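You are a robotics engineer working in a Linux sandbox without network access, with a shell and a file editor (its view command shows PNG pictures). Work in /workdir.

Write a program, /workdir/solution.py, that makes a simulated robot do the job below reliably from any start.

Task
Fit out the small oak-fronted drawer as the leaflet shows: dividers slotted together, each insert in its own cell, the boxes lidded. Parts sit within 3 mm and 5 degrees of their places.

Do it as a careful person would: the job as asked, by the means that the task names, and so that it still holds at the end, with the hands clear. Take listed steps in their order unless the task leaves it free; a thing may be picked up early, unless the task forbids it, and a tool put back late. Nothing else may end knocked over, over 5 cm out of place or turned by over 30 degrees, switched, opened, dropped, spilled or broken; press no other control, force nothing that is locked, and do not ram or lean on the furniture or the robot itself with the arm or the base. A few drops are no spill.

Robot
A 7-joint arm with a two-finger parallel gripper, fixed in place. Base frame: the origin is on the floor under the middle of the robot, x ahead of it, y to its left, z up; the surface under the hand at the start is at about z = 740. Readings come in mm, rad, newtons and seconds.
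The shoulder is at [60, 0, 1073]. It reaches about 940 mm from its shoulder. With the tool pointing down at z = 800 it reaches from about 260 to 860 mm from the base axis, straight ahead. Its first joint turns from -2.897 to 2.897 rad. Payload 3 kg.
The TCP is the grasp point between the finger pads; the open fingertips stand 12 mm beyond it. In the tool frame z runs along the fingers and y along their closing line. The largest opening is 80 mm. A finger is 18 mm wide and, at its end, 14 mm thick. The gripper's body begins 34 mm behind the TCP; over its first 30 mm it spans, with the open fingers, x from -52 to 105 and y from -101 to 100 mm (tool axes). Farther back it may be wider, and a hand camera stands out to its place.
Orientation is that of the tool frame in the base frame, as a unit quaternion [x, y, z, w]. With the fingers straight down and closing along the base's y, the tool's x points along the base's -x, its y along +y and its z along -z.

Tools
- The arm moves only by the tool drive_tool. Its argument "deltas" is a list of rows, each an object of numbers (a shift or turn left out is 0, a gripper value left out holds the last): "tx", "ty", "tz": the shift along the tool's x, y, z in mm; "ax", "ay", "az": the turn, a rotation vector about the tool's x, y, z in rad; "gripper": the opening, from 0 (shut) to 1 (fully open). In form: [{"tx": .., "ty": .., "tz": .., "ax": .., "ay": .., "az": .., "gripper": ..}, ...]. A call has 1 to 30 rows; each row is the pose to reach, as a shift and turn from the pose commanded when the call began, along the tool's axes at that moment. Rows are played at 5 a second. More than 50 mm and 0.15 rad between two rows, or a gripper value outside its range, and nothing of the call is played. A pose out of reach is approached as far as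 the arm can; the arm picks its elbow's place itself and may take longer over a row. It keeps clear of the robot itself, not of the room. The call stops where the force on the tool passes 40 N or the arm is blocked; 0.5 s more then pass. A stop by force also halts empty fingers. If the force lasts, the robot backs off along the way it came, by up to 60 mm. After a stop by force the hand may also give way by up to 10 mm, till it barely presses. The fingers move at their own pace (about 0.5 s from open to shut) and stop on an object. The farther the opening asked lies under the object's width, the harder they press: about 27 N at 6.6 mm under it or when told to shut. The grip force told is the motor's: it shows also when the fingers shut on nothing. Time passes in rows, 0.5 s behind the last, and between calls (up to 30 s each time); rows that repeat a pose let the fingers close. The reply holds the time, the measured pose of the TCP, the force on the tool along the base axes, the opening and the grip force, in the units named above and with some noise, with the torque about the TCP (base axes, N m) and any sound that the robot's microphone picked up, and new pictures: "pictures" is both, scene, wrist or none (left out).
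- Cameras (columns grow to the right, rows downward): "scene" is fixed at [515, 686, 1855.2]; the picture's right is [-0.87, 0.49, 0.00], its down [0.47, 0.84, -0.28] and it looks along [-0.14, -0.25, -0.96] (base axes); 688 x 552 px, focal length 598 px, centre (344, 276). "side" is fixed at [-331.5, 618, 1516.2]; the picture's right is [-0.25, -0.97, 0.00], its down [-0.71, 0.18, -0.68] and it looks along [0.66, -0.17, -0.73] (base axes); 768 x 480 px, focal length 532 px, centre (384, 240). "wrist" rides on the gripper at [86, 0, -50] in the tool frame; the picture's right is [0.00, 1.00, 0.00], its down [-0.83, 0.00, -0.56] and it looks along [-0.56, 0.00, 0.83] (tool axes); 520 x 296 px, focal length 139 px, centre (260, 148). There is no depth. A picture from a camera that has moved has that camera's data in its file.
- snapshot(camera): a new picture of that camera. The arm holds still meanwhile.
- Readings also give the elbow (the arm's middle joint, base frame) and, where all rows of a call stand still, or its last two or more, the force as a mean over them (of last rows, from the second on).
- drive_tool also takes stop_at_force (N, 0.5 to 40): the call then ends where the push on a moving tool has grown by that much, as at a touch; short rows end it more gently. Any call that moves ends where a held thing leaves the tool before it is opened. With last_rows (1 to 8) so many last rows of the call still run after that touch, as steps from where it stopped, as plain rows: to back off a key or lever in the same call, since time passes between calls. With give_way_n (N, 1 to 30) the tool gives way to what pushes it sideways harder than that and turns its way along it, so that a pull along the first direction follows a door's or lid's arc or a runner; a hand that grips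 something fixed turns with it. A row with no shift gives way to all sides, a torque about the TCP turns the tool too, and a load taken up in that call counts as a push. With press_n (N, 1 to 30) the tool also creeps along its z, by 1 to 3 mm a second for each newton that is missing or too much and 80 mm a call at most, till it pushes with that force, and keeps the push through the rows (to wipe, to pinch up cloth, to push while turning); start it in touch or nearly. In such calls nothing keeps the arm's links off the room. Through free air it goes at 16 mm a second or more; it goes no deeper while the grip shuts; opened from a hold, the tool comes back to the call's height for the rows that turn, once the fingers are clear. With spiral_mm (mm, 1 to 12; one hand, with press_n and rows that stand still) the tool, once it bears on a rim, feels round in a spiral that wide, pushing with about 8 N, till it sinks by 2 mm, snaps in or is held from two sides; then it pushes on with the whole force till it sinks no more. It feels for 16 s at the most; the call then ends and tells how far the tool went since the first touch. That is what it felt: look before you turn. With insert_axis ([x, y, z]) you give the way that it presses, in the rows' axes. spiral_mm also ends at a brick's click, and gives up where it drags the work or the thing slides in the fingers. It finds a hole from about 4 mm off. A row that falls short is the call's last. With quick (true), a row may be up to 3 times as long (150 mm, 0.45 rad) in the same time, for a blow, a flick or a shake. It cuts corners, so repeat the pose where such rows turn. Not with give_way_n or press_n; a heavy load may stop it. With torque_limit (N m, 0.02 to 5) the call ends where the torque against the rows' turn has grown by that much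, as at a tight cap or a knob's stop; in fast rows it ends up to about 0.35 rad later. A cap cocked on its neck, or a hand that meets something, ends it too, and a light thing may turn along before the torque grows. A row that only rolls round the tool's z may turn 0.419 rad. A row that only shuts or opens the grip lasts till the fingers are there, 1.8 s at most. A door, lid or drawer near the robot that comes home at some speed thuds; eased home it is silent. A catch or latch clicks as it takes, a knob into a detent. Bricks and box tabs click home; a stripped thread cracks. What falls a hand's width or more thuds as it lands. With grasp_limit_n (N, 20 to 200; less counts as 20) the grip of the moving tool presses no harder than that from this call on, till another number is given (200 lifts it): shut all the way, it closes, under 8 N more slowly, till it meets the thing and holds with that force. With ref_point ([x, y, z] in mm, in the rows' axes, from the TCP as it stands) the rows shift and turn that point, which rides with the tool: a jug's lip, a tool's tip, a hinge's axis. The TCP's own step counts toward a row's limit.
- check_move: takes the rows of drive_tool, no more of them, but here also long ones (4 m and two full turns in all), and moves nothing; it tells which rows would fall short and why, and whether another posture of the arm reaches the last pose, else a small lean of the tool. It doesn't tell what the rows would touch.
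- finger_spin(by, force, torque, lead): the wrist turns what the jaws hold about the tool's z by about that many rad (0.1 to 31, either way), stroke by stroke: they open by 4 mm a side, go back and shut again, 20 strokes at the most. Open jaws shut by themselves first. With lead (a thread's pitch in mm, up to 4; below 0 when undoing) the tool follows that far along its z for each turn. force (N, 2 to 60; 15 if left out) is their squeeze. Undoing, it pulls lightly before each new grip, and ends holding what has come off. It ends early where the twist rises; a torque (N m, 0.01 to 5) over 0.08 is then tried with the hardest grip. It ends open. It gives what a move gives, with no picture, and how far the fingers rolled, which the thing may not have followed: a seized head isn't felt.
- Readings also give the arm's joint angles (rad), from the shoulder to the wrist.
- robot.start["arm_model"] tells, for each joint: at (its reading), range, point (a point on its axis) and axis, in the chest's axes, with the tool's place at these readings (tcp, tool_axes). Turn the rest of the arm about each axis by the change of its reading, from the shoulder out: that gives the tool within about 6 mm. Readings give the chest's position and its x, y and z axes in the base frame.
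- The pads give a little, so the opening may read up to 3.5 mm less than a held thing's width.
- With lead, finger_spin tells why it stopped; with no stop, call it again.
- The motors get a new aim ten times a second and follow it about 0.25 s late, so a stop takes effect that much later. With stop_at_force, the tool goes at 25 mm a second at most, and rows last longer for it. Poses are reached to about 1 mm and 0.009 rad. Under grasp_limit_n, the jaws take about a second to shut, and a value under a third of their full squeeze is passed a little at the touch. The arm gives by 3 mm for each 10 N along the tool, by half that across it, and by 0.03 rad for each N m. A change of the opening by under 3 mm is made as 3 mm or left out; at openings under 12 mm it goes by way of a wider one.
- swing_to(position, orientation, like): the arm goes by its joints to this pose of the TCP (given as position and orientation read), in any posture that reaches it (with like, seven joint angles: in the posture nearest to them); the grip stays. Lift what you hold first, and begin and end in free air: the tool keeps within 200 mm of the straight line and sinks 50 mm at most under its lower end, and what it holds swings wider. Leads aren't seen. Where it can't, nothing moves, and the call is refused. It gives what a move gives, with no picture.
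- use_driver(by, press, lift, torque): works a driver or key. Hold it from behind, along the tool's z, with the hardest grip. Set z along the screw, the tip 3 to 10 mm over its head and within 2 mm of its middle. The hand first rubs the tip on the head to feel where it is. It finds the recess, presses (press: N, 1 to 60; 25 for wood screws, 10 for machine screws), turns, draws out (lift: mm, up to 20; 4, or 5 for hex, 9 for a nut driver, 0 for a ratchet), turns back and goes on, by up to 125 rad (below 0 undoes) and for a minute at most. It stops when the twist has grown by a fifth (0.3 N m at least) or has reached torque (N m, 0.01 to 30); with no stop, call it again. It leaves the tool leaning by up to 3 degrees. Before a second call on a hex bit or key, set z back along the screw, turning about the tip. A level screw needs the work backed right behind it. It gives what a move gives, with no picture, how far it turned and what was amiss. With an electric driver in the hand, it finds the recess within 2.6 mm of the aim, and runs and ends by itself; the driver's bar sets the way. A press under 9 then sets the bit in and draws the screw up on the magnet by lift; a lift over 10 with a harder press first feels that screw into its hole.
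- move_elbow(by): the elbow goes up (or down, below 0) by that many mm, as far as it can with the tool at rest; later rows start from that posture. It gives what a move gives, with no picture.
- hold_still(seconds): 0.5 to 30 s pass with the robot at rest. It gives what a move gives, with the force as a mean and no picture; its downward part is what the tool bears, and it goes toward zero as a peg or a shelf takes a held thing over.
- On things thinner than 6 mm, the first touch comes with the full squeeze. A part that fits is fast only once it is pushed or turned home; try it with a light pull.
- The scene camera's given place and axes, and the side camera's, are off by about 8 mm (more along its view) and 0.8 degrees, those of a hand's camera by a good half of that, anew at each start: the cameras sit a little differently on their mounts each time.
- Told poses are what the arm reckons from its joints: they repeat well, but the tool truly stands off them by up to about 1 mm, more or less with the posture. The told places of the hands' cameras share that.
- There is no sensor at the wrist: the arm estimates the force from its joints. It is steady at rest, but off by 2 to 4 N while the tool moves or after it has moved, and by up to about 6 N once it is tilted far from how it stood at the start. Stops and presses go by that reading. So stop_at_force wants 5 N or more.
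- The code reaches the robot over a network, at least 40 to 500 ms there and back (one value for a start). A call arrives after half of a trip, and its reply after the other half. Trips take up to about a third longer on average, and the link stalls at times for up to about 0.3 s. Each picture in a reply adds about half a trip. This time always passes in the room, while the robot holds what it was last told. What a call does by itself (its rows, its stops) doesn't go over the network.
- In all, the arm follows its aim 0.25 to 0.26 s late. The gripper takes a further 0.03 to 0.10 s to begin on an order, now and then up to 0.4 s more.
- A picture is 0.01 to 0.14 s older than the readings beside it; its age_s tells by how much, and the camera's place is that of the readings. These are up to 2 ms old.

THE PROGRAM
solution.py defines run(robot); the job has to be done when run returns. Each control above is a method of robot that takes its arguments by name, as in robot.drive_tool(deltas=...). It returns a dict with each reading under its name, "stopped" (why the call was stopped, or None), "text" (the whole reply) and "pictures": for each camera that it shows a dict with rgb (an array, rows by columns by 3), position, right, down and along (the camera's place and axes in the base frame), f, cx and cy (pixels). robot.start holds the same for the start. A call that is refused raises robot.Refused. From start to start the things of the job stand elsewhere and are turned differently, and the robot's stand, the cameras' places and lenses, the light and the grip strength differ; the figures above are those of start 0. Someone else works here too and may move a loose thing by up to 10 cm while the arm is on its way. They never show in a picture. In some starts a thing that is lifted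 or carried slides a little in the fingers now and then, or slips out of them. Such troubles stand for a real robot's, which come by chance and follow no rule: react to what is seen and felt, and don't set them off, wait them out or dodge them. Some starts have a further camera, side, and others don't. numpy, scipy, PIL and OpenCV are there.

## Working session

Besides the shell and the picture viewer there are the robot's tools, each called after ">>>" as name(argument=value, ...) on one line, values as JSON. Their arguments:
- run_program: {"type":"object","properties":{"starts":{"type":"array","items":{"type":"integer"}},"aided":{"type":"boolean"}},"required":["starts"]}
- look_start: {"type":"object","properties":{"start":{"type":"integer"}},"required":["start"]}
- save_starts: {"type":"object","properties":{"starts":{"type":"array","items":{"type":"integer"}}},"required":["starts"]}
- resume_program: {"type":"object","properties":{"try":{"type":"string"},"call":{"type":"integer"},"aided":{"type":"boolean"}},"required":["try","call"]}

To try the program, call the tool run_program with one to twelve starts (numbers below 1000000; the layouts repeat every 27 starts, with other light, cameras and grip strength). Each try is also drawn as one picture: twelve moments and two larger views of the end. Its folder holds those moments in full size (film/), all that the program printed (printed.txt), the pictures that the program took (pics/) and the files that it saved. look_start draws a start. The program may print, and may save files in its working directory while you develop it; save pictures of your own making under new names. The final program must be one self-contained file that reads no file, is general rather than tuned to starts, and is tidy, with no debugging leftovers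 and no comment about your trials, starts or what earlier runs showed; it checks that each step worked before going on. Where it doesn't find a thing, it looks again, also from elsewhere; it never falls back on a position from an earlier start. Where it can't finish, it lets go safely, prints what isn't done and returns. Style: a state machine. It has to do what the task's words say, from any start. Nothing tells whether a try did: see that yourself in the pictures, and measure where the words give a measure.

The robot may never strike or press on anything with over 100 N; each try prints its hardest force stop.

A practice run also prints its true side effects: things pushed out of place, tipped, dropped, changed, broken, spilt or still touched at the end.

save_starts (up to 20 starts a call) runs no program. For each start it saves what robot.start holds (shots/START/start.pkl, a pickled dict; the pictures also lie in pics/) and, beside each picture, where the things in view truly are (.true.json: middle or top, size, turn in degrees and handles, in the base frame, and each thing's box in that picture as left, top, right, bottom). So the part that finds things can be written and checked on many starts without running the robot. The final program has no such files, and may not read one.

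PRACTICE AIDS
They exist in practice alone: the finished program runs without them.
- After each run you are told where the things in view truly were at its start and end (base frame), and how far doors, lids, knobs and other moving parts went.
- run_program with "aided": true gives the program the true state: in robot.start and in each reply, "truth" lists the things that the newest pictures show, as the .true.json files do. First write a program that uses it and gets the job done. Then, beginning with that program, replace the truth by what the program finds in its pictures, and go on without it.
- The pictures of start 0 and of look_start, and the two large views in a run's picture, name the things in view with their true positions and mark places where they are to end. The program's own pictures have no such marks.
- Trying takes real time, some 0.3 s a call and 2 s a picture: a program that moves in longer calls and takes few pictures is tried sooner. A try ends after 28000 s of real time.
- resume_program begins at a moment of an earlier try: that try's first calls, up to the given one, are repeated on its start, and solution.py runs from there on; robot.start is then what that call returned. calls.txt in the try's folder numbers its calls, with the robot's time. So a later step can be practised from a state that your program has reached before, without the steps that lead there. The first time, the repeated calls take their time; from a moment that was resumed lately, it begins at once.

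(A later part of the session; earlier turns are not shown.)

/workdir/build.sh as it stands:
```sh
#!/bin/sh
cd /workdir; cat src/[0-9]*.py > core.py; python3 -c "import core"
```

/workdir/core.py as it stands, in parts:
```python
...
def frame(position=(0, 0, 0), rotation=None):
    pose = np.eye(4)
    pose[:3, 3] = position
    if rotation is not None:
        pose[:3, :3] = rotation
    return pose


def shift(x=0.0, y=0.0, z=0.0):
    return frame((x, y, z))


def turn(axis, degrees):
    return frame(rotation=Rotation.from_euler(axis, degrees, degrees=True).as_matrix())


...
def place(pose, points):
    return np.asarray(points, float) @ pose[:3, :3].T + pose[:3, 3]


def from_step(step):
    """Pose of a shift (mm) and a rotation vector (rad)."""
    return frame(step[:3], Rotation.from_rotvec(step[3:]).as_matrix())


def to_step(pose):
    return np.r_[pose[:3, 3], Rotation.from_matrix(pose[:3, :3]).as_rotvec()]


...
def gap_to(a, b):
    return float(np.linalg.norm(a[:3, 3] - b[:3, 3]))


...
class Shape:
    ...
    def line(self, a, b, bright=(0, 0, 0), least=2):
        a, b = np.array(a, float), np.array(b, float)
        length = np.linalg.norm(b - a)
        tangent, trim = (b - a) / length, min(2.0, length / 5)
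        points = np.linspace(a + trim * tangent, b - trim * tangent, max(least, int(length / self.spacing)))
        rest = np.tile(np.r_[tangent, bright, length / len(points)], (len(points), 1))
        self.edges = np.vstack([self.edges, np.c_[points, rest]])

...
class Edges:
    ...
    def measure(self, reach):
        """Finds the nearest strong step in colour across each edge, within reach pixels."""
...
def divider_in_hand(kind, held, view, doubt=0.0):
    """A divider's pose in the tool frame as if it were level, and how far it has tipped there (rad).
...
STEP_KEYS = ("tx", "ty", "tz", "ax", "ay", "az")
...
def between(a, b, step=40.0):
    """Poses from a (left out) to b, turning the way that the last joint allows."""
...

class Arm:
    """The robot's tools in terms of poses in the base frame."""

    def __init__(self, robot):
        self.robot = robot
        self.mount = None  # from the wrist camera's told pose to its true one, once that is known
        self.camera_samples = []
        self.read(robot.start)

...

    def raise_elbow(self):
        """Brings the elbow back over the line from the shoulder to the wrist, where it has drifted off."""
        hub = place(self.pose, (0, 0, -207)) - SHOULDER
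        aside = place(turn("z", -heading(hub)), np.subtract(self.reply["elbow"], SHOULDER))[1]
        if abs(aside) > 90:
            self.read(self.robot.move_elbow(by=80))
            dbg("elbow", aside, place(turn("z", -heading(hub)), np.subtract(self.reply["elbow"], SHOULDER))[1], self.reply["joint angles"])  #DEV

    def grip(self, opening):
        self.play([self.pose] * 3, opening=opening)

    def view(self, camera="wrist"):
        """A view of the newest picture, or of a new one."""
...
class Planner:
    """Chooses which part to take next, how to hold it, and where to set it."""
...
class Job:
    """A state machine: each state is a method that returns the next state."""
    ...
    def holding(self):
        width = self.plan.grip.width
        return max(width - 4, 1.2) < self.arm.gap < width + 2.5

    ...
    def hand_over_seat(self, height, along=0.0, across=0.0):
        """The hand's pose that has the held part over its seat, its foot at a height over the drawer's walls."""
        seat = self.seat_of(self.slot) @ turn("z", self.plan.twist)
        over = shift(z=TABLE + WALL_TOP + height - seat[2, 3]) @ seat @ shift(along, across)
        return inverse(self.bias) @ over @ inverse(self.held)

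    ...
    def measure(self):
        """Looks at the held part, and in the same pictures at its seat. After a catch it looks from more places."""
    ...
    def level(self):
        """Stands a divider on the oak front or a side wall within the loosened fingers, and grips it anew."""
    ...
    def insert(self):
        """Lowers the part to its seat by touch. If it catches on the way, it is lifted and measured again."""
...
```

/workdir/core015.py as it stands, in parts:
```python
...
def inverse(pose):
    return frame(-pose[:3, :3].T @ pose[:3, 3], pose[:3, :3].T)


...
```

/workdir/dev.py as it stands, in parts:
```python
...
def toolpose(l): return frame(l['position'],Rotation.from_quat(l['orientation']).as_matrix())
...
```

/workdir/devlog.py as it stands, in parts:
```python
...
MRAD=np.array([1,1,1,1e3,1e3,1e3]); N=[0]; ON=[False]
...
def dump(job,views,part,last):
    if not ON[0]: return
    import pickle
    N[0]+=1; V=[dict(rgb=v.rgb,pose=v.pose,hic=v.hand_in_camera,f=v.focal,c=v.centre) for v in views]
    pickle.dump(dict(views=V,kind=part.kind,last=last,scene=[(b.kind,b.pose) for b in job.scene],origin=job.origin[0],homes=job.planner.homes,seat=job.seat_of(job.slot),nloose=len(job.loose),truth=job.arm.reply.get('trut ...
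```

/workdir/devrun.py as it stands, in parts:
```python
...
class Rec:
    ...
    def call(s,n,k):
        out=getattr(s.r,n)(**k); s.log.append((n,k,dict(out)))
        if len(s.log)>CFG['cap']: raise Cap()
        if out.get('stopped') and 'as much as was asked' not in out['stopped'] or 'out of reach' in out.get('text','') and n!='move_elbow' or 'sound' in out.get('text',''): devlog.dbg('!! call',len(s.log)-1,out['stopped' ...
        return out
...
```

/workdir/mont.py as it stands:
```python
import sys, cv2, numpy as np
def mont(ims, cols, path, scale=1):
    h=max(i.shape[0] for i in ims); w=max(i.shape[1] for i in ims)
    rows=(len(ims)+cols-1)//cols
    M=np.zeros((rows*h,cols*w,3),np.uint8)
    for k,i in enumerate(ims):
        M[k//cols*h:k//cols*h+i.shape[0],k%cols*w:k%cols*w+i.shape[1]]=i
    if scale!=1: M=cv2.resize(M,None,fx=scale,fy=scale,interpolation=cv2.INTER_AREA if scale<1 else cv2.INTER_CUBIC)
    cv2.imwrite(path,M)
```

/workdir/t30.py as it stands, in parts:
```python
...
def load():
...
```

View /workdir/v/a.png

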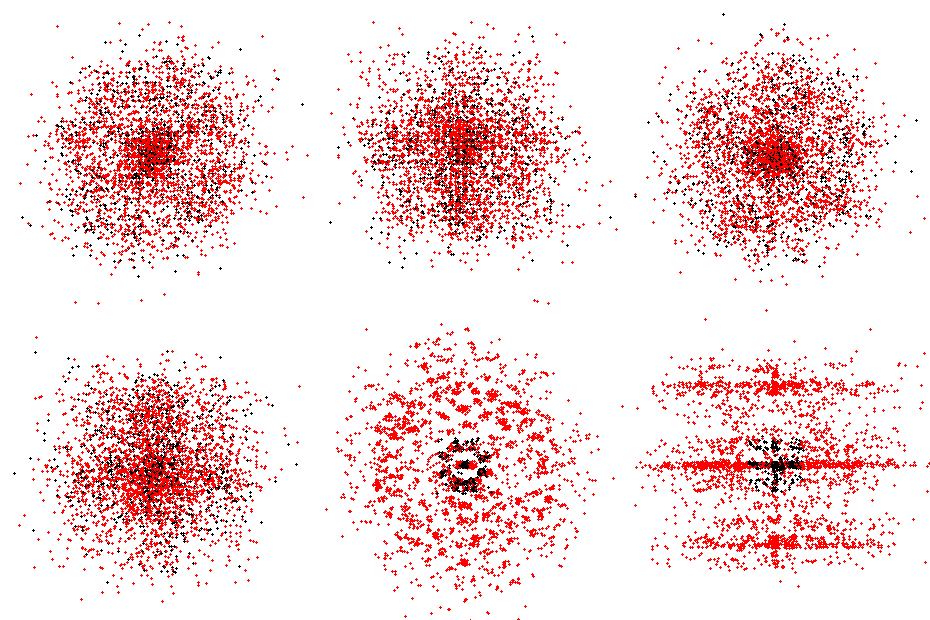

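```bash
cd /workdir && python3 - <<'E'
import pickle,glob,numpy as np
from dev import *
np.set_printoptions(precision=3,suppress=True,linewidth=220)
L=pickle.load(open(f'runs/020_start124/log.pkl','rb')); 
for i0,i1 in ((123,131),(136,146)):
  P0=toolpose(L[i0][2]); q0=np.array(L[i0][2]['joint angles']); C=np.eye(4)
  for i in range(i0,i1):
    n,k,b=L[i]
    if i>i0: r=k['deltas'][-1]; C=C@from_step(np.array([r[x] for x in STEP_KEYS]))
    print(i,((np.array(b['joint angles'])-q0)*1e3).round().astype(int),(toolpose(b)[:3,3]-P0[:3,3]).round(1),(to_step(inverse(P0)@toolpose(b))*MRAD).round(1),'cmd',(to_step(C)*MRAD).round(1))
E
```

```text
123 [0 0 0 0 0 0 0] [0. 0. 0.] [ 0.  0. -0.  0.  0.  0.] cmd [0. 0. 0. 0. 0. 0.]
124 [0 0 0 0 0 0 0] [0. 0. 0.] [ 0.  0. -0.  0.  0.  0.] cmd [-0.2  0.1  0.2  0.6 -1.9  4.1]
125 [ 0  1  2 -3  5 10  3] [-0.5 -0.4 -0.4] [-0.6 -0.1  0.4  3.8 -9.2  9. ] cmd [-0.5  0.1  0.4  1.1 -3.8  8.2]
126 [ 0  1  0  0 -1 -2  1] [ 0.6  0.1 -0.6] [0.5 0.4 0.6 0.  0.  0. ] cmd [-0.1  0.2  0.2 -2.2  3.5  3.3]
127 [ 0 -4  0  4  2 -2  8] [-0.6 -0.3  0.2] [-0.6 -0.2 -0.2 -0.   0.   8.9] cmd [-0.8 -0.1 -0.2 -1.6  1.7  7.4]
128 [ 0  0  0  4 -1 -4  1] [-0.5 -0.3 -0.8] [-0.6 -0.1  0.8  0.8 -1.8  0. ] cmd [-0.4  0.2  0.2 -1.1 -0.2  2.6]
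129 [ 0 -2  0  2  0 -2  8] [ 0.2 -0.1  0.4] [ 0.1  0.2 -0.4 -0.   0.   8.9] cmd [-0.1  0.4 -0.5 -1.3 -0.3  6.7]
130 [-1 -2  2  2 -1 -2  1] [-0.2 -0.3 -0.1] [-0.4  0.1  0.1 -0.8  1.8 -0. ] cmd [-0.4  0.2  0.1 -0.7 -2.2  1.9]
136 [0 0 0 0 0 0 0] [0. 0. 0.] [ 0. -0.  0.  0.  0.  0.] cmd [0. 0. 0. 0. 0. 0.]
137 [-5  0  3  3  9 -6  0] [-0.1  0.2  0.1] [ 0.1 -0.2 -0.1  9.2  3.9  8.9] cmd [ 0.  -0.3 -0.1  4.1  2.7  3.4]
138 [ 0  2  0  0 -2  0  2] [-0.1  0.3 -0.1] [ 0.1 -0.3  0.1  0.   0.   0. ] cmd [-0.1 -0.4 -0.  -1.   1.6 -2. ]
139 [-9  0  7  3  9 -6 -7] [-0.2  0.4  1. ] [ 0.1 -0.4 -1.   9.2  3.8 -0. ] cmd [-0.2 -0.4 -0.2  3.2  4.3  1.4]
140 [ 2  2 -2  0  0 -2 11] [ 0.   0.5 -0.4] [ 0.4 -0.4  0.4  0.   0.   8.9] cmd [-0.3 -0.2  0.8 -1.9  3.2  4.8]
141 [-9  0  7  7  7 -9 -5] [-1.1  0.2 -0.2] [-0.6 -0.9  0.2  9.2  3.8 -0. ] cmd [-0.7 -0.2  0.3  2.2  5.9 -0.7]
142 [-3 -2  0  5  0 -9  6] [ 0.5 -0.4  0.3] [ 0.1  0.6 -0.3 -0.4  6.3  7.1] cmd [-0.   0.5  0.  -2.9  4.8  2.8]
143 [-3  0  3  0  2 -2  0] [-0.5  0.9  0.3] [ 0.3 -1.  -0.3  1.8  0.8 -0. ] cmd [-0.1 -0.5  0.3  1.7  1.2 -0.8]
144 [-5  0  3  2  2 -4  0] [0.  0.  0.3] [-0.  -0.  -0.3  1.8  0.8 -0. ] cmd [-0.4  0.2  0.5  3.9  3.1  2.6]
145 [-10   0   7   5  11  -9  -1] [ 0.  -0.1  0.2] [-0.1  0.1 -0.2 11.1  4.6  8.9] cmd [-0.3 -0.   0.8  6.2  5.1  6. ]
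```

```bash
cd /workdir && cat > t53.py <<'E'
import pickle,glob,numpy as np,collections
from dev import *
np.set_printoptions(precision=2,suppress=True,linewidth=220)
S=[]; kinds=collections.Counter()
for f in sorted(glob.glob('runs/020_*/log.pkl')):
    L=pickle.load(open(f,'rb')); a=L[0][2]; C=toolpose(a); seg=[]; why='start'
    for i in range(1,len(L)):
        n,k,b=L[i]
        if n=='snapshot': continue
        P=toolpose(b)
        if n=='drive_tool': r=k['deltas'][-1]; C=C@from_step(np.array([r[x] for x in STEP_KEYS]))
        if n!='drive_tool' or b['stopped'] or 'reach' in b['text']:
            if len(seg)>=6: S.append((why,np.mean(seg[1:],0),np.std(seg[1:],0),len(seg),F))
            why='elbow' if n!='drive_tool' else 'stop' if b['stopped'] else 'reach'; seg=[]; C=P; F=b['contact_force']; kinds[why]+=1
        else: seg.append(np.r_[P[:3,3]-C[:3,3],to_step(inverse(C)@P)[3:]*1e3])
print(kinds)
for why in ('start','stop','reach','elbow'):
    M=np.array([s[1] for s in S if s[0]==why]); D=np.array([s[2] for s in S if s[0]==why])
    if len(M): print(why,len(M),'mean',M.mean(0),'sd of means',M.std(0),'within',np.median(D,0), 'n',np.median([s[3] for s in S if s[0]==why]))
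for s in [s for s in S if s[0]=='stop'][:14]: print(s[1],s[2],s[3],s[4])
for n,k,b in L:
    if b.get('stopped'): print(b['text'][:700]); break
E
python3 t53.py
```

```text
Traceback (most recent call last):
  File "/workdir/t53.py", line 13, in <module>
    if len(seg)>=6: S.append((why,np.mean(seg[1:],0),np.std(seg[1:],0),len(seg),F))
                                                                                ^
NameError: name 'F' is not defined. Did you mean: 'f'?
```

```bash
cd /workdir && sed -i "s/seg=\[\]; why='start'/seg=[]; why='start'; F=0/" t53.py && python3 t53.py
```

```text
Counter({'stop': 181, 'elbow': 10, 'reach': 2})
start 8 mean [-0.09 -0.05  0.01 -0.03  0.4   0.28] sd of means [0.25 0.15 0.22 1.02 1.11 0.83] within [0.28 0.29 0.32 2.53 2.54 2.37] n 30.5
stop 129 mean [-0.12  0.02  0.06 -0.47  1.88  0.3 ] sd of means [0.37 0.36 0.34 2.11 3.56 2.07] within [0.29 0.28 0.33 2.22 2.81 2.2 ] n 14.0
elbow 9 mean [ 0.16 -0.17  0.16 -1.26  0.32 -0.29] sd of means [0.33 0.35 0.42 1.83 1.51 2.26] within [0.36 0.29 0.4  2.08 2.85 2.19] n 13.0
[ 0.34  0.3  -0.28 -1.89  1.09  0.33] [0.29 0.33 0.34 1.56 2.2  1.13] 7 [-0.3, 0.1, 0.3]
[ 0.3  -0.13  0.28 -2.06 -1.88  4.34] [0.29 0.3  0.6  2.85 2.19 2.5 ] 29 [-2.4, -1.3, 0.1]
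[ 0.09  0.18 -0.11  0.56 -1.1   1.27] [0.28 0.28 0.31 2.06 2.37 1.64] 17 [-2.9, -1.8, 0.6]
[ 0.13  0.04 -0.02 -0.53  1.21  0.42] [0.32 0.32 0.18 2.35 2.62 3.44] 15 [0.0, 0.6, 1.3]
[-0.28  0.05 -0.07  0.84  0.3   0.26] [0.33 0.33 0.26 2.22 2.89 1.67] 12 [-1.5, -2.0, 2.4]
[-0.03 -0.32  0.04 -1.44 -2.09  0.24] [0.24 0.28 0.28 3.05 2.11 1.81] 13 [0.1, 0.8, 0.7]
[ 0.12  0.09 -0.16 -0.67  1.66 -0.6 ] [0.33 0.19 0.29 3.36 3.03 3.51] 15 [-2.8, -0.5, -0.3]
[ 0.1   0.27  0.02 -1.31  0.71  0.26] [0.34 0.29 0.28 3.33 2.32 3.16] 12 [-1.6, -1.7, -0.3]
[-0.31 -0.06  0.27  0.18  0.32  2.07] [0.44 0.35 0.32 2.31 2.48 2.  ] 34 [-2.4, -2.1, -0.6]
[-0.16  0.02  0.55  1.3  -0.51  0.04] [0.3  0.3  0.46 2.61 2.81 2.86] 57 [-2.1, -1.0, 0.6]
[ 0.01  0.12  0.14 -0.33 -1.48 -0.41] [0.26 0.22 0.32 3.15 1.24 2.17] 20 [-2.1, -1.8, 0.8]
[ 0.44 -0.07 -0.37 -0.61 -0.33  0.75] [0.36 0.28 0.41 2.69 2.14 2.09] 44 [-0.1, 0.6, 2.1]
[ 0.14 -0.02  0.05 -1.98 -1.51  1.45] [0.27 0.28 0.47 2.38 2.19 2.12] 14 [-1.2, 0.5, 1.4]
[-0.06 -0.04  0.2   0.41  1.29  0.67] [0.39 0.23 0.4  2.79 2.2  2.16] 70 [1.3, 0.2, 1.2]
t: 105.3
position: [484.6, 331.7, 817.6]
orientation: [0.924, -0.382, -0.003, -0.003]
contact_force: [0.2, -2.1, 2.1]
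ft_torque: [-0.03, 0.01, 0.26]
finger_gap: 5.9
grip_force: 24.9
joint angles: [0.14, 0.473, 0.487, 2.241, -0.429, 0.513, -1.396]
elbow: [261.8, 66.9, 1320.9]
joints allow a turn about the tool's z of: [4.538, -2.618]
chest position: [-0.1, -0.1, 1073.1]
chest axes: [[1.0, 0.0, 0.0], [0.0, 1.0, 0.0001], [0.0, -0.0001, 1.0]]
stopped in row 4: the force on the tool changed by as much as was asked; the commanded pose now lies on the row's line, as far along as the tool got
```

```bash
cd /workdir && cat replay.py; echo ------; cat exp.py | head -50; cat solution.py
```

```text
"""replay a logged run with the code that made it, dumping the state at every sight()"""
import sys, pickle, importlib, copy, numpy as np
core=importlib.import_module(sys.argv[1])
class Refused(Exception): pass
class Fake:
    Refused=Refused; log=[0]
    def __init__(s,L): s.L=L; s.i=0; s.start=L[0][2]
    def __getattr__(s,n):
        def f(**k):
            s.i+=1
            if s.i>=len(s.L): raise KeyboardInterrupt
            assert s.L[s.i][0]==n,(s.i,n,s.L[s.i][0]); return s.L[s.i][2]
        return f
for d in sys.argv[2:]:
    L=pickle.load(open(d+'/log.pkl','rb')); r=Fake(L); out=[]
    class J(core.Job):
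        def sight(s,free=()):
            v=core.Job.sight(s,free)
            out.append(dict(call=r.i,pic=s.arm.reply['pictures']['wrist'],pose=v.pose,mount=s.arm.mount,hic=v.hand_in_camera,gap=v.gap,held=s.held,slot=str(s.slot),
                 scene=[(b.kind,b.pose.copy(),b is s.part, b in s.placed) for b in s.scene],tool=s.arm.pose))
            return v
        def survey(s):
            if len(out)>60: raise KeyboardInterrupt
            return core.Job.survey(s)
    core.print=lambda *a:None
    try: J(r).run()
    except (KeyboardInterrupt,ValueError,AssertionError) as e: pass
    pickle.dump(out,open(d+'/sights.pkl','wb')); print(d,r.i,len(L),len(out),flush=True)
------
from dev import *
class LArm(Arm):
    log=[]
    def read(s,r):
        super().read(r); LArm.log.append(dict(r))
def savelog(**k): pickle.dump((LArm.log,k),open('log.pkl','wb'))
def deg(T): return to_step(T)*[1,1,1,1e3,1e3,1e3]
def calibrate(arm,D):
    views=[]; b=bearing(D.pose); c=D.pose[:3,3]; vy=heading(D.pose[:3,1])
    for yaw,tilt,h in ((-70,-15,205),(0,-25,215),(80,-10,200),(155,-20,215)):
        T=hand_pose((0,0,0),vy+yaw,tilt); cam=T@CAMT; 
        eye=c+[0,0,h]-cam[:3,2]*[1,1,0]*60
        T[:3,3]=eye-cam[:3,3]
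        ok=arm.move(T,pictures='wrist'); views.append(arm.view()); print(ok,reachable(T),T[:3,3],arm.reply['joint angles'])
    fm=Freedom(views,spread(4,4,.6,.6)); fit(views,[D],[fm,Freedom([D],ON_TABLE)],reaches=(8,6,4,3))
    arm.mount=inverse(views[0].told)@views[0].pose
    fm=Freedom(views,spread(4,4,.6,.6))
    seen=fit(views,[D],[fm,Freedom([D],ON_TABLE)]+[Freedom([v],spread(.6,.6,.12,.12)) for v in views])
    arm.mount=arm.mount@from_step(fm.step*fm.sigma); print('mount',deg(arm.mount),D.pose[:3,3],heading(D.pose[:3,0]),support(seen))
    return views
def settle(arm,T,tol=.35,rtol=2.5,n=8):
    for i in range(n):
        e=deg(inverse(T)@arm.pose)
        if max(abs(e[:2]))<tol and abs(e[5])<rtol: break
        arm.play([T]*2)
    e=deg(inverse(T)@arm.pose); print('settle',i,e)
def resume_state(robot):
    arm=LArm(robot); T,Dp,rel,arm.mount,arm.camera_samples=pickle.load(open('/workdir/state.pkl','rb'))
    return arm,T,Body(DRAWER,Dp),rel
def held_fit(arm,shape,rel,sig=(2,.5,2,.002,.05,.005)):
    v=arm.view(); s=Shape(shape.kind,shape.height,shape.spacing); s.edges=shape.edges*([1]*6+[0]*3); s.boxes=shape.boxes
    d=Body(s,v.pose@rel); seen=fit([v],[d],[Freedom([d],sig,pivot=(0,0,38))],reaches=(6,4,2.5,1.5,1.5)); return v,seen,inverse(v.pose)@d.pose
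import sys; sys.path.insert(0,'/workdir')
from devrun import run
```

```bash
cd /workdir && cp core.py core020.py && cp -r src src020 && mkdir -p states && cat > mkstate.py <<'E'
"""mkstate.py core run call...: replay a run, and keep the job as it is when a state begins after those calls"""
import sys, pickle, importlib, numpy as np, io
core=importlib.import_module(sys.argv[1]); run=sys.argv[2]; calls=list(map(int,sys.argv[3:]))
class Refused(Exception): pass
class Fake:
    Refused=Refused
    def __init__(s,L): s.L=L; s.i=0; s.start=L[0][2]; s.log=[0]
    def __getattr__(s,n):
        def f(**k):
            s.i+=1; assert s.L[s.i][0]==n,(s.i,n,s.L[s.i][0]); return s.L[s.i][2]
        return f
L=pickle.load(open(f'runs/{run}/log.pkl','rb')); r=Fake(L); core.print=lambda *a:None
def aim_at(N):
    pose=lambda b: core.frame(b['position'],core.Rotation.from_quat(b['orientation']).as_matrix())
    C=pose(L[0][2])
    for n,k,b in L[1:N+1]:
        if n=='snapshot': continue
        if n!='drive_tool' or 'reach' in b['text']: C=pose(b); continue
        rows=[C]+[C@core.from_step(np.array([w[x] for x in core.STEP_KEYS])) for w in k['deltas']]; C=rows[-1]
        if b['stopped']:
            c=[a@core.from_step(t*core.to_step(core.inverse(a)@e)) for a,e in zip(rows,rows[1:]) for t in np.linspace(0,1,41)]
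            C=min(c,key=lambda p:core.gap_to(p,pose(b)))
    return C
job=core.Job(r); state=job.find_drawer; done=set()
while state and r.i<=max(calls):
    if r.i in calls and r.i not in done:
        done.add(r.i); d=dict(job.__dict__); a=d.pop('arm')
        pickle.dump(dict(job=d,mount=a.mount,samples=a.camera_samples,state=state.__name__,aim=aim_at(r.i),t=L[r.i][2].get('t'),reply=a.reply),open(f'states/{run}_{r.i}.pkl','wb')); print(run,r.i,state.__name__,a.reply['t'])
        if r.i==max(calls): break
    state=state()
E
cat >> devrun.py <<'E'
class Un(pickle.Unpickler):
    def find_class(s,m,n): return getattr(core,n) if m.startswith('core') else super().find_class(m,n)
def restore(job,robot):
    """put the job into the saved state that matches the moment resumed"""
    import glob
    for f in glob.glob('/workdir/states/*.pkl'):
        S=Un(open(f,'rb')).load()
        if abs(S['reply']['t']-robot.start['t'])<0.35 and np.allclose(S['reply']['position'],robot.start['position'],atol=.3): break
    else: raise Exception('no state')
    job.__dict__.update(S['job']); a=job.arm; a.mount,a.camera_samples,a.aim=S['mount'],S['samples'],S['aim']
    for b in job.scene+[job.lost]*bool(job.lost): b.shape={**core.SHAPES,'drawer':core.DRAWER,'leaflet':core.LEAFLET}[b.kind]
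    old=job.planner; job.planner=core.Planner(core.inverse(a.view().hand_in_camera)[0,3]); job.planner.barred,job.planner.homes=old.barred,old.homes
    return S['state']
E
grep -n "^STATE measure\|^STATE insert\|^plan" runs/020_start118/dbg.txt | tail -24 | cut -c1-60 | head -5;  grep -n "^STATE measure\|^plan li" runs/020_start121/dbg.txt | cut -c1-60 | grep -A2 "plan li" | head -4; grep "^STATE measure" runs/020_start124/dbg.txt | head -8
```

```text
365:STATE insert 626.2 call 255
377:plan cup at (-99, 66) [ 595.56 -311.76  740.  ]   [80.0,
385:STATE measure 661.0 call 271
389:STATE insert 661.0 call 271
401:plan cup at (99, 66) [ 885.23 -357.83  740.  ]   [80.0, 
283:plan lid at (33, -66) [520.47 151.15 740.  ]   [38.0, 90
291:STATE measure 525.7 call 218
302:STATE measure 535.2 call 224
--
STATE measure 94.0 call 18
STATE measure 127.2 call 33
STATE measure 143.4 call 47
STATE measure 193.5 call 75
STATE measure 202.4 call 81
STATE measure 216.1 call 91
STATE measure 227.0 call 98
STATE measure 271.0 call 121
```

```bash
cd /workdir && (python3 mkstate.py core020 020_start43 18 & python3 mkstate.py core020 020_start127 18; wait; python3 mkstate.py core020 020_start124 33 75 121 & python3 mkstate.py core020 020_start121 218; wait) && python3 - <<'E'
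import re
p='/workdir/src/50_arm.py'; s=open(p).read()
a=s.index('class Arm:'); b=s.index('    def raise_elbow')
s=s[:a]+'''def mismatch(a, b):
    """How far two poses are apart, in mm and hundredths of a rad."""
    return float(np.linalg.norm(to_step(inverse(a) @ b) * (1, 1, 1, 100, 100, 100)))


class Arm:
    """The robot's tools in terms of poses in the base frame."""

    def __init__(self, robot):
        self.robot = robot
        self.mount = None  # from the wrist camera's told pose to its true one, once that is known
        self.camera_samples = []
        self.read(robot.start)
        self.aim = self.pose  # the pose last commanded, from which rows are reckoned
        self.aim_samples = 1  # how many readings bear it out

    def read(self, reply):
        self.reply = reply
        self.pose = frame(reply["position"], Rotation.from_quat(reply["orientation"]).as_matrix())
        self.gap = reply["finger_gap"]
        self.force = np.array(reply["contact_force"], float)
        self.stopped = reply["stopped"]

    def play(self, poses, opening=None, **options):
        """Plays poses as rows. False if the call was stopped or fell short."""
        for first in range(0, len(poses), 30):
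            part = poses[first:first + 30]
            rows = [dict(zip(STEP_KEYS, map(float, to_step(inverse(self.aim) @ pose)))) for pose in part]
            if opening is not None:
                for row in rows:
                    row["gripper"] = float(np.clip(opening / 80, 0, 1))
            self.read(self.robot.drive_tool(deltas=rows, **options))
            if self.stopped or "press_n" in options or mismatch(self.pose, part[-1]) > 8:
                self.aim, self.aim_samples = self.pose, 1
                return False
            self.aim = part[-1]
        return True

    def move(self, *targets, step=40.0, **options):
        """Goes through free air to each target in a straight line. False if the last was not reached."""
        poses = [self.aim]
        for target in targets:
            poses += between(poses[-1], target, step)
        if not self.play(poses[1:] + poses[-1:], **options):
            return False
        self.aim_samples = min(self.aim_samples + 1, 7)
        self.aim = self.aim @ from_step(to_step(inverse(self.aim) @ self.pose) / self.aim_samples)
        return True

'''+s[b:]
s=s.replace("self.play([self.pose] * 3, opening=opening)","self.play([self.aim] * 3, opening=opening)")
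open(p,'w').write(s)
E
./build.sh; cat > x1.py <<'E'
import sys; sys.path.insert(0,'/workdir')
import devrun, core, numpy as np
from core import *
class J(Job):
    def run(s):
        devrun.restore(s,s.arm.robot); s.measure(); arm=s.arm
        for lead in (0,.6,-.6,1.2,-1.2,1.8,-1.8):
            top=s.hand_over_seat(4,lead); arm.move(shift(z=20)@top,step=20); arm.move(shift(z=8)@top,step=20); arm.move(top,step=4); free=arm.pose; T0=np.array(arm.reply['ft_torque']); aim=arm.aim; out=[]
            for d in (2,4,5.5,7,8.5,10,12,16,22):
                arm.play([shift(z=-d)@aim]*2); e=to_step(inverse(shift(z=-d)@aim)@arm.pose); g=to_step(inverse(free)@arm.pose)*MRAD
                out.append(f"{d-4:g}:{e[0]:.1f},{e[2]:.1f},{g[4]:.0f},{(np.array(arm.reply['ft_torque'])-T0)@arm.pose[:3,1]*100:.0f}")
                if abs(g[4])>6 or e[2]<-2: break
            print(lead,round(s.held[0,0]),(to_step(inverse(top)@free)*MRAD)[3:].round(),' '.join(out))
            arm.move(shift(z=5)@top,step=4)
            print('   tip',round(divider_in_hand(s.part.kind,s.held,arm.view())[1]*1e3),arm.gap)
def run(robot): devrun.run(robot,J)
E
echo "import sys; sys.path.insert(0,'/workdir')
from x1 import run" > solution.py
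```

```text
020_start127 18 measure 98.6
020_start43 18 measure 93.8
020_start124 33 measure 127.2
020_start124 75 measure 193.5
020_start124 121 measure 271.0
020_start121 218 measure 525.7
```

>>> resume_program(try="020_start43", call=18)

```text
start 43: the program ran to its end; ended at 195 s after 98 calls; force stops 0; side effects: dr long0 is still touched; picture: runs/021_start43/film.png
truly, at the start (base frame, mm): long divider middle [250.0, 599.0, 766.0], turned 45.0 degrees; long divider middle [339.0, 510.0, 766.0], turned 45.0 degrees; short divider middle [220.0, 629.0, 766.0], turned 45.0 degrees; short divider middle [279.0, 569.0, 766.0], turned 45.0 degrees; short divider middle [309.0, 539.0, 766.0], turned 45.0 degrees; walnut box middle [699.0, 213.0, 768.0], turned -45.0 degrees; walnut lid middle [478.0, 126.0, 754.0], turned -60.0 degrees; walnut box middle [844.0, 369.0, 768.0], turned 141.0 degrees; walnut lid middle [628.0, 37.0, 754.0], turned 68.0 degrees; walnut box middle [797.0, 195.0, 768.0], turned -65.0 degrees; walnut lid middle [716.0, -41.0, 754.0], turned 0.0 degrees; steel brush cup middle [912.0, 219.0, 783.0], turned -173.0 degrees; cherry lipstick block middle [618.0, 169.0, 774.0], turned 86.0 degrees; steel brush cup middle [911.0, 38.0, 783.0], turned 26.0 degrees; cherry lipstick block middle [777.0, 41.0, 774.0], turned 35.0 degrees; black ring stand middle [679.0, 454.0, 776.0], turned -137.0 degrees
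truly, at the end (base frame, mm): long divider middle [477.0, 340.0, 837.0], turned 135.0 degrees; long divider middle [339.0, 510.0, 766.0], turned 45.0 degrees; short divider middle [220.0, 629.0, 766.0], turned 45.0 degrees; short divider middle [279.0, 569.0, 766.0], turned 45.0 degrees; short divider middle [309.0, 539.0, 766.0], turned 45.0 degrees; walnut box middle [699.0, 213.0, 768.0], turned -45.0 degrees; walnut lid middle [478.0, 126.0, 754.0], turned -60.0 degrees; walnut box middle [844.0, 369.0, 768.0], turned 141.0 degrees; walnut lid middle [628.0, 37.0, 754.0], turned 68.0 degrees; walnut box middle [797.0, 195.0, 768.0], turned -65.0 degrees; walnut lid middle [716.0, -41.0, 754.0], turned 0.0 degrees; steel brush cup middle [912.0, 219.0, 783.0], turned -173.0 degrees; cherry lipstick block middle [618.0, 169.0, 774.0], turned 86.0 degrees; steel brush cup middle [911.0, 38.0, 783.0], turned 26.0 degrees; cherry lipstick block middle [777.0, 41.0, 774.0], turned 35.0 degrees; black ring stand middle [679.0, 454.0, 776.0], turned -137.0 degrees
0 -1 [ 1. -0.  4.] -2:-0.1,-0.1,0,6 0:-0.0,0.1,0,8 1.5:0.1,-0.3,0,13 3:0.3,-0.1,-1,7 4.5:0.3,-0.3,-1,-5 6:0.8,-0.2,-3,-19 8:1.2,-0.9,-3,-28 12:1.9,-1.2,-2,-38 18:1.9,-0.6,-3,-14
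   tip -78 5.9
0.6 -1 [-1.  5.  1.] -2:-0.2,-0.3,-0,-13 0:-0.2,0.0,-0,-3 1.5:-0.0,0.3,-0,4 3:-0.1,-0.3,-0,6 4.5:-0.2,-0.1,-0,6 6:-0.2,0.1,-0,-4 8:-0.0,-0.3,-0,-1 12:-0.0,-0.3,-0,-8 18:0.2,-3.2,-5,-8
   tip -75 5.9
-0.6 -1 [-1.  1.  3.] -2:0.0,0.1,-0,-1 0:-0.2,-0.2,-0,8 1.5:-0.1,0.1,-0,15 3:-0.1,-0.3,-0,14 4.5:-0.1,-0.1,-0,11 6:0.0,0.0,-0,10 8:-0.1,0.4,-0,22 12:0.1,-0.2,-0,35 18:0.4,-0.4,-6,6
   tip -85 5.9
1.2 -1 [-0. -4.  1.] -2:-0.1,0.0,1,4 0:0.2,0.2,1,18 1.5:0.0,-0.2,1,13 3:0.0,-0.1,1,16 4.5:0.0,-0.4,1,8 6:0.2,0.0,1,-6 8:-0.1,-0.1,1,3 12:0.2,-0.5,-0,21 18:0.4,-0.7,-4,13
   tip -91 5.9
-1.2 -1 [-0. -4. -5.] -2:0.2,0.0,0,-2 0:0.3,0.3,0,6 1.5:0.3,-0.2,0,13 3:0.2,-0.1,0,17 4.5:0.2,-0.1,0,20 6:0.0,-0.2,0,19 8:-0.0,-0.1,0,13 12:-0.5,-0.5,2,6 18:-1.0,-0.8,-0,2
   tip -111 5.9
1.8 -1 [ 2. -3.  1.] -2:0.0,-0.5,0,3 0:0.0,-0.4,0,-4 1.5:0.2,-0.1,0,-10 3:0.1,0.2,0,-0 4.5:0.1,-0.5,0,-5 6:0.2,-0.3,0,-9 8:0.2,0.1,0,-11 12:0.2,-0.1,2,-9 18:0.2,-0.3,0,4
   tip -108 5.9
-1.8 -1 [-1.  5.  1.] -2:0.2,-0.3,-0,-1 0:0.3,-0.0,-0,16 1.5:0.4,-0.1,-0,10 3:0.5,-0.7,-0,5 4.5:0.3,0.3,-0,-6 6:0.0,-0.3,-0,-10 8:0.0,-0.7,-0,-5 12:-0.6,-0.6,-0,-11 18:-1.0,-0.6,-0,-8
   tip -117 5.9
cpu 1 calls 99
```

```bash
cd /workdir && grep -A1 "^in hand" runs/020_start124/dbg.txt | grep -v "^--" | paste - - | sed -n '7,20p' | awk '{print $3,$4,$(NF-3),$NF}' | tr '\n' ';'; rm -f v/a.png; python3 - <<'E'
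import pickle,cv2,numpy as np
from mont import mont
L=pickle.load(open('runs/020_start124/log.pkl','rb')); ims=[]
for i,(n,k,b) in enumerate(L[:150]):
    if i>60 and 'wrist' in b['pictures'] and b.get('finger_gap',0)<10 or (n=='snapshot' and i>60):
        im=b['pictures']['wrist']['rgb'][:,200:320,::-1][::-1,::-1]; im=cv2.resize(im,None,fx=1.6,fy=1.6,interpolation=cv2.INTER_CUBIC); cv2.putText(im,str(i),(2,14),0,.5,(0,0,255),1); ims.append(im)
print(len(ims)); mont(ims[:14],7,'v/a.png',1)
E
```

```text
0.0 0.0 -53.92 14;0.0 0.0 -64.42 15;0.12 0.0 -73.36 16;0.0 0.0 -87.83 17;0.0 0.0 -53.97 18;0.08 0.0 -43.21 19;0.0 0.0 -7.1 23;0.57 0.0 -16.97 24;0.02 0.48 -16.8 25;0.13 0.0 -19.45 26;0.03 0.09 -0.4 27;0.0 0.0 -3.67 28;4.46 0.0 -61.54 29;0.15 0.96 -65.81 30;15
```

View /workdir/v/a.png

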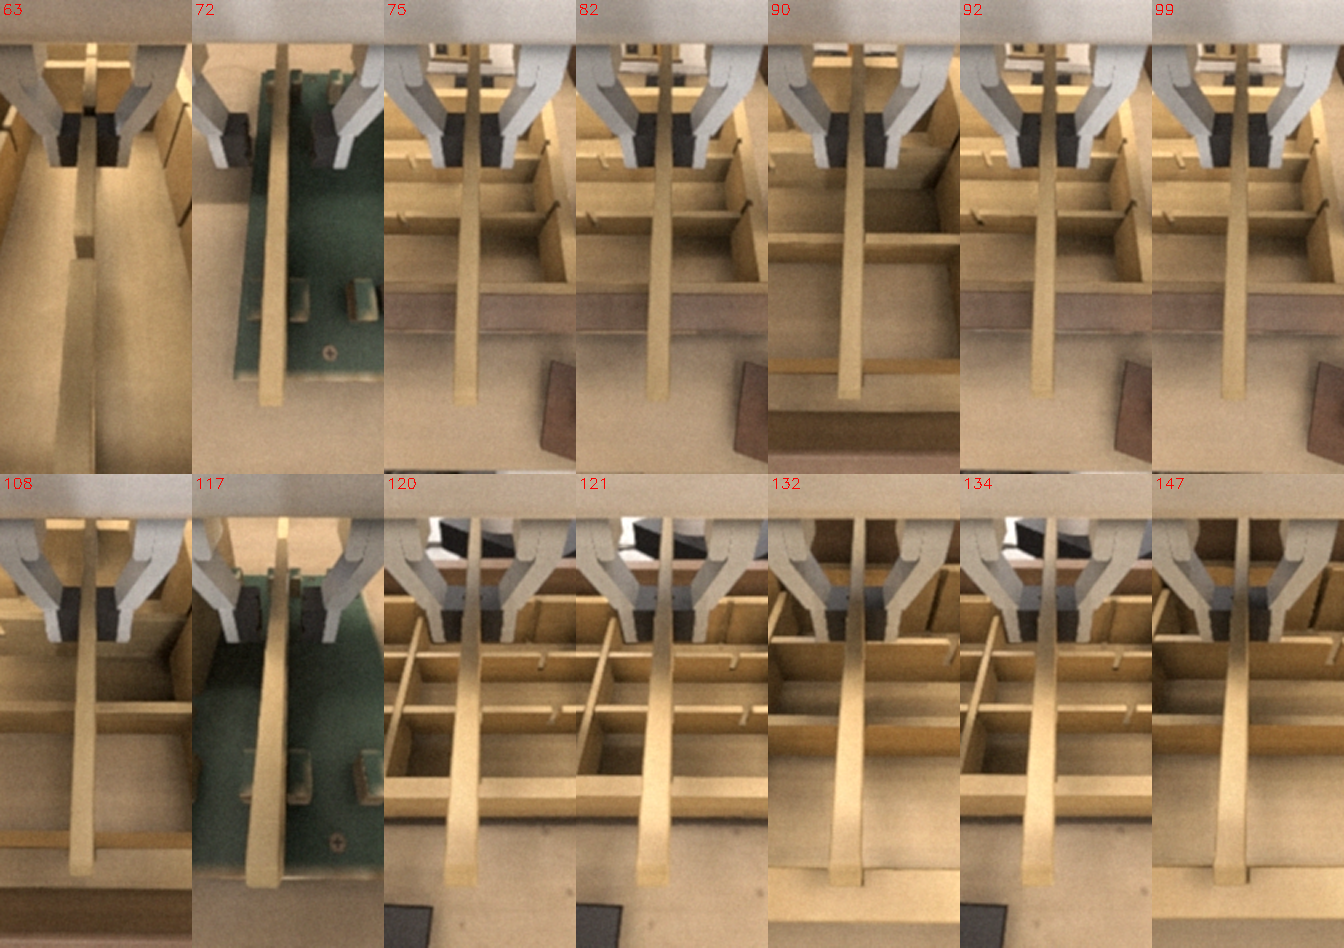

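```bash
cd /workdir && python3 - <<'E'
import pickle,numpy as np
from dev import *
L=pickle.load(open('runs/021_start43/log.pkl','rb'))
for i in range(3,16):
    n,k,b=L[i]
    if n=='drive_tool': P=toolpose(b); print(i,P[:3,3],'F',(np.array(b['contact_force'])@P[:3,:3]).round(1),'T',(np.array(b['ft_torque'])@P[:3,:3]).round(2),b['finger_gap'],b['grip_force'])
E
cat > x1.py <<'E'
import sys; sys.path.insert(0,'/workdir')
import devrun, core, numpy as np
from core import *
LEADS=(0,-1,1,-1.6,1.6,-.5,.5,-2.2,2.2)
class J(Job):
    def entry(s,lead,depth,rise,out,across=0):
        half=s.part.shape.boxes[:,1].max(); end=np.sign(place(inverse(s.held),(86,0,0))[0])
        hinge=shift(end*half,0,max(depth,0))
        return s.hand_over_seat(-depth,end*(lead+out),across)@s.held@hinge@turn('y',end*np.degrees(rise/2/half))@inverse(hinge)@inverse(s.held)
    def run(s):
        devrun.restore(s,s.arm.robot); arm=s.arm; s.measure(); print('tip0',round(s.tip*1e3))
        for lead in LEADS:
            def dev(): return (to_step(inverse(arm.aim)@arm.pose)*MRAD)[[0,1,2,4,5]].round(1).tolist()
            def tip(): return round(divider_in_hand(s.part.kind,s.held,arm.view())[1]*1e3*np.sign(place(inverse(s.held),(86,0,0))[0]))
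            top=s.entry(lead,-7,12,-1.5); arm.move(shift(z=30)@top,step=20); arm.move(shift(z=12)@top,top,step=12); t0=tip(); out=[]
            arm.play([s.entry(lead,d,12,-1.5) for d in np.linspace(-4,10,7)],stop_at_force=15); out.append(dev())
            if not arm.stopped: arm.play([s.entry(lead,10,12,o) for o in (-.4,.7,.7)]+[s.entry(lead,10,r,o) for r,o in zip(np.linspace(12,0,9),[.7]*6+[.5,.2,0])],stop_at_force=15); out.append(dev())
            t1=tip(); t2=None
            if not arm.stopped and abs(t1-t0)<30:
                arm.play([s.entry(lead,d,0,0) for d in np.linspace(13,34,8)],stop_at_force=15); out.append(dev()); t2=tip()
            print(lead,'tips',t0,t1,t2,*out,bool(arm.stopped))
            arm.move(shift(z=15)@s.hand_over_seat(7),step=8)
            if not s.holding(): print('lost'); return
            s.levelled=False
            if abs((t1 if t2 is None else t2)-t0)>8: s.level(); s.measure()
def run(robot): devrun.run(robot,J)
E
```

```text
3 [483.  333.2 843.9] F [-0.5 -0.6 -0.1] T [ 0.13  0.23 -0.19] 5.9 24.8
4 [482.8 333.2 841.9] F [-1.  -0.1  0.1] T [ 0.18  0.28 -0.16] 5.9 24.8
5 [483.  333.3 839.7] F [-0.8  0.1 -1.6] T [ 0.31  0.3  -0.29] 5.9 24.7
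6 [483.1 333.2 838.6] F [-1.6 -0.1 -1.3] T [ 0.27  0.35 -0.23] 5.9 24.6
7 [483.2 333.1 836.9] F [-1.1 -0.  -0.9] T [ 0.23  0.29 -0.32] 5.9 25.2
8 [483.2 333.1 835.6] F [-0.1  0.4 -1.6] T [ 0.15  0.18 -0.27] 5.9 24.8
9 [483.5 332.6 834. ] F [ 1.5 -0.4 -2. ] T [ 0.12  0.04 -0.06] 5.9 24.8
10 [484.2 332.7 832.7] F [ 3.7  0.8 -2.7] T [ 0.23 -0.05 -0.08] 5.9 25.0
11 [484.5 332.1 829. ] F [ 4.9  1.9 -3.6] T [ 0.37 -0.15 -0.15] 5.9 24.8
12 [484.5 332.1 822.4] F [ 3.2  3.2 -2.8] T [ 0.42  0.08 -0.21] 5.9 25.5
13 [483.2 333.4 848.5] F [-1.3 -0.5  0.8] T [ 0.06  0.15 -0.09] 5.9 24.8
15 [483.  334.3 863.8] F [-1.2  0.2 -0.1] T [-0.02  0.05 -0.05] 5.9 25.3
```

>>> resume_program(try="020_start43", call=18)

```text
start 43: the program ran to its end; ended at 234 s after 98 calls; force stops 0; side effects: dr long0 is still touched; picture: runs/022_start43/film.png
truly, at the start (base frame, mm): long divider middle [250.0, 599.0, 766.0], turned 45.0 degrees; long divider middle [339.0, 510.0, 766.0], turned 45.0 degrees; short divider middle [220.0, 629.0, 766.0], turned 45.0 degrees; short divider middle [279.0, 569.0, 766.0], turned 45.0 degrees; short divider middle [309.0, 539.0, 766.0], turned 45.0 degrees; walnut box middle [699.0, 213.0, 768.0], turned -45.0 degrees; walnut lid middle [478.0, 126.0, 754.0], turned -60.0 degrees; walnut box middle [844.0, 369.0, 768.0], turned 141.0 degrees; walnut lid middle [628.0, 37.0, 754.0], turned 68.0 degrees; walnut box middle [797.0, 195.0, 768.0], turned -65.0 degrees; walnut lid middle [716.0, -41.0, 754.0], turned 0.0 degrees; steel brush cup middle [912.0, 219.0, 783.0], turned -173.0 degrees; cherry lipstick block middle [618.0, 169.0, 774.0], turned 86.0 degrees; steel brush cup middle [911.0, 38.0, 783.0], turned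 26.0 degrees; cherry lipstick block middle [777.0, 41.0, 774.0], turned 35.0 degrees; black ring stand middle [679.0, 454.0, 776.0], turned -137.0 degrees
truly, at the end (base frame, mm): long divider middle [479.0, 337.0, 848.0], turned 135.0 degrees; long divider middle [339.0, 510.0, 766.0], turned 45.0 degrees; short divider middle [220.0, 629.0, 766.0], turned 45.0 degrees; short divider middle [279.0, 569.0, 766.0], turned 45.0 degrees; short divider middle [309.0, 539.0, 766.0], turned 45.0 degrees; walnut box middle [699.0, 213.0, 768.0], turned -45.0 degrees; walnut lid middle [478.0, 126.0, 754.0], turned -60.0 degrees; walnut box middle [844.0, 369.0, 768.0], turned 141.0 degrees; walnut lid middle [628.0, 37.0, 754.0], turned 68.0 degrees; walnut box middle [797.0, 195.0, 768.0], turned -65.0 degrees; walnut lid middle [716.0, -41.0, 754.0], turned 0.0 degrees; steel brush cup middle [912.0, 219.0, 783.0], turned -173.0 degrees; cherry lipstick block middle [618.0, 169.0, 774.0], turned 86.0 degrees; steel brush cup middle [911.0, 38.0, 783.0], turned 26.0 degrees; cherry lipstick block middle [777.0, 41.0, 774.0], turned 35.0 degrees; black ring stand middle [679.0, 454.0, 776.0], turned -137.0 degrees
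tip0 5
0 tips -5 0 -6 [-0.1, 0.2, -0.2, -1.3, 1.0] [0.6, 0.4, -0.0, 3.3, -3.4] [-0.2, 0.3, 0.3, 3.3, -3.4] False
-1 tips -15 18 None [-0.5, 0.2, -0.5, -4.2, -2.6] [0.1, -0.8, -3.7, -9.8, -5.2] False
1 tips -4 -3 -4 [-0.0, 0.2, 0.3, -1.9, 3.5] [-0.2, 0.1, -0.2, 0.4, 3.6] [0.1, -0.1, 0.7, 0.4, 3.6] False
-1.6 tips -3 22 40 [0.5, -0.1, -0.1, -0.0, 3.4] [0.4, -0.4, -3.5, -9.7, -0.8] [0.0, 0.0, 0.0, -0.0, 0.0] True
1.6 tips 0 1 0 [-0.1, 0.1, 0.0, -4.8, -1.2] [0.2, 0.1, -0.1, 3.0, -1.2] [0.0, -0.1, -0.2, 3.0, -1.2] False
-0.5 tips -3 0 1 [-0.3, 0.3, -0.4, 0.8, -1.3] [1.0, 0.1, -1.2, -3.6, 3.3] [1.0, -0.1, -0.8, -6.2, 0.7] False
0.5 tips -28 -23 -20 [-0.5, -0.2, -0.3, 3.1, 0.7] [0.3, -0.2, -0.2, -0.2, 0.7] [0.3, -0.3, 0.1, -2.1, 2.5] False
-2.2 tips -25 21 None [0.2, -0.0, -0.3, -0.6, 0.7] [2.3, -0.2, -1.2, -8.8, 5.1] False
2.2 tips -3 -3 -4 [0.0, 0.2, -0.0, 1.1, -2.9] [-0.1, -0.3, -0.8, -6.6, 0.9] [-0.3, 0.1, -0.4, -3.2, -1.0] False
cpu 2 calls 99
```

```bash
cd /workdir && grep "^in hand\|^sight\|LEVEL" runs/022_start43/dbg.txt | grep -v "^in hand [0-9.]* -\?0.0 " | cut -c1-80 | head -20; python3 - <<'E'
s=open('/workdir/x1.py').read()
s=s.replace("LEADS=(0,-1,1,-1.6,1.6,-.5,.5,-2.2,2.2)","LEADS=(0,1,2,3,0,-.6,-1.2,-1.8)")
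s=s.replace("            if abs((t1 if t2 is None else t2)-t0)>8: s.level(); s.measure()","""            b0=s.hand_over_seat(0)
            if abs((t1 if t2 is None else t2)-t0)>8: s.level()
            s.measure(); print('    shift',(to_step(inverse(b0)@s.hand_over_seat(0)))[:2].round(1))""")
open('/workdir/x1.py','w').write(s)
E
```

```text
in hand 4.92 0.06 [ 0.    0.12  0.    2.53  5.26 -1.03]
sight 0.83 [ 0.2 -0.6 -0.3 -1.6  0.7  0.5]
LEVEL 0.27 [0.8 2.9 2.1]
in hand 4.75 -0.15 [0.   0.   0.   3.12 1.53 0.32]
sight 0.84 [ 0.1  0.4  0.4 -1.5  0.9  0.9]
LEVEL 0.97 [-1.4  1.1  2.3]
in hand 4.8 1.05 [ 0.    0.04 -0.   -2.54 -0.74  0.42]
sight 0.85 [-0.   0.6  0.5 -1.5  0.7  0.9]
LEVEL 0.6 [0.1 1.7 1.8]
in hand 5.82 0.6 [ 0.   -0.1  -0.    0.24  2.45 -0.2 ]
sight 0.85 [ 0.2  0.1  0.3 -1.8  0.8  1. ]
```

>>> resume_program(try="020_start127", call=18)

```text
start 127: the program ran to its end; ended at 268 s after 102 calls; force stops 0; side effects: dr long0 is still touched; picture: runs/023_start127/film.png
truly, at the start (base frame, mm): long divider middle [108.0, 740.0, 766.0], turned 45.0 degrees; long divider middle [197.0, 651.0, 766.0], turned 45.0 degrees; short divider middle [78.0, 770.0, 766.0], turned 45.0 degrees; short divider middle [138.0, 711.0, 766.0], turned 45.0 degrees; short divider middle [168.0, 681.0, 766.0], turned 45.0 degrees; walnut box middle [626.0, 454.0, 768.0], turned 117.0 degrees; walnut lid middle [491.0, 178.0, 754.0], turned 46.0 degrees; walnut box middle [332.0, 282.0, 768.0], turned -152.0 degrees; walnut lid middle [643.0, 218.0, 754.0], turned -160.0 degrees; walnut box middle [732.0, 324.0, 768.0], turned -71.0 degrees; walnut lid middle [558.0, 97.0, 754.0], turned -28.0 degrees; steel brush cup middle [733.0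, 536.0, 783.0], turned 105.0 degrees; cherry lipstick block middle [417.0, 221.0, 774.0], turned -51.0 degrees; steel brush cup middle [805.0, 259.0, 783.0], turned 131.0 degrees; cherry lipstick block middle [642.0, 47.0, 774.0], turned 55.0 degrees; black ring stand middle [539.0, 246.0, 776.0], turned -50.0 degrees
truly, at the end (base frame, mm): long divider middle [335.0, 481.0, 872.0], turned 135.0 degrees; long divider middle [197.0, 651.0, 766.0], turned 45.0 degrees; short divider middle [78.0, 770.0, 766.0], turned 45.0 degrees; short divider middle [138.0, 711.0, 766.0], turned 45.0 degrees; short divider middle [168.0, 681.0, 766.0], turned 45.0 degrees; walnut box middle [626.0, 454.0, 768.0], turned 117.0 degrees; walnut lid middle [491.0, 178.0, 754.0], turned 46.0 degrees; walnut box middle [332.0, 282.0, 768.0], turned -152.0 degrees; walnut lid middle [643.0, 218.0, 754.0], turned -160.0 degrees; walnut box middle [732.0, 324.0, 768.0], turned -71.0 degrees; walnut lid middle [558.0, 97.0, 754.0], turned -28.0 degrees; steel brush cup middle [733.0, 536.0, 783.0], turned 105.0 degrees; cherry lipstick block middle [417.0, 221.0, 774.0], turned -51.0 degrees; steel brush cup middle [805.0, 259.0, 783.0], turned 131.0 degrees; cherry lipstick block middle [642.0, 47.0, 774.0], turned 55.0 degrees; black ring stand middle [539.0, 246.0, 776.0], turned -50.0 degrees
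tip0 2
0 tips -2 18 91 [0.2, -0.3, 0.2, -6.0, -1.9] [1.6, -0.2, -0.8, -13.0, -0.0] [0.0, -0.0, 0.0, -0.0, 0.0] True
    shift [ 1.8 -0.2]
1 tips -5 -5 -5 [-0.1, -0.0, -0.4, 2.0, 0.3] [-0.3, 0.1, 0.2, 1.0, -0.3] [-0.3, -0.1, -0.3, 1.0, -0.3] False
    shift [0.  0.2]
2 tips -3 -3 -3 [-0.3, 0.4, 0.4, 1.7, -2.0] [-0.1, 0.3, -0.2, -5.8, 1.7] [-0.3, 0.1, -0.3, 2.4, -0.2] False
    shift [0.3 0.1]
3 tips -3 -1 -1 [-0.6, 0.0, 0.3, 2.8, -0.2] [-1.1, -0.1, -0.1, -0.2, -0.2] [-0.8, -0.0, -0.2, 1.6, -0.2] False
    shift [ 0.3 -0.3]
0 tips -2 0 1 [0.0, -0.1, 0.1, 2.1, -0.0] [0.7, -0.0, -0.1, -6.4, 0.0] [0.6, 0.2, 0.2, -9.1, 0.0] False
    shift [-0.1  0.1]
-0.6 tips -3 24 103 [0.3, -0.4, -0.3, 0.2, -0.2] [1.6, -0.4, -0.8, -11.3, -0.2] [-0.0, 0.0, 0.0, 0.0, 0.0] True
    shift [1.7 0. ]
-1.2 tips -5 27 None [-0.5, 0.2, 0.3, 0.4, 0.2] [1.5, 0.1, -0.8, -9.3, 0.2] False
    shift [ 1.3 -0.1]
-1.8 tips -3 20 144 [-0.7, -0.2, -0.5, 3.3, -0.2] [1.4, -0.2, -1.2, -13.0, -0.2] [1.4, -0.4, -1.0, -13.0, 2.4] False
    shift [-1.3  0.2]
cpu 3 calls 103
```

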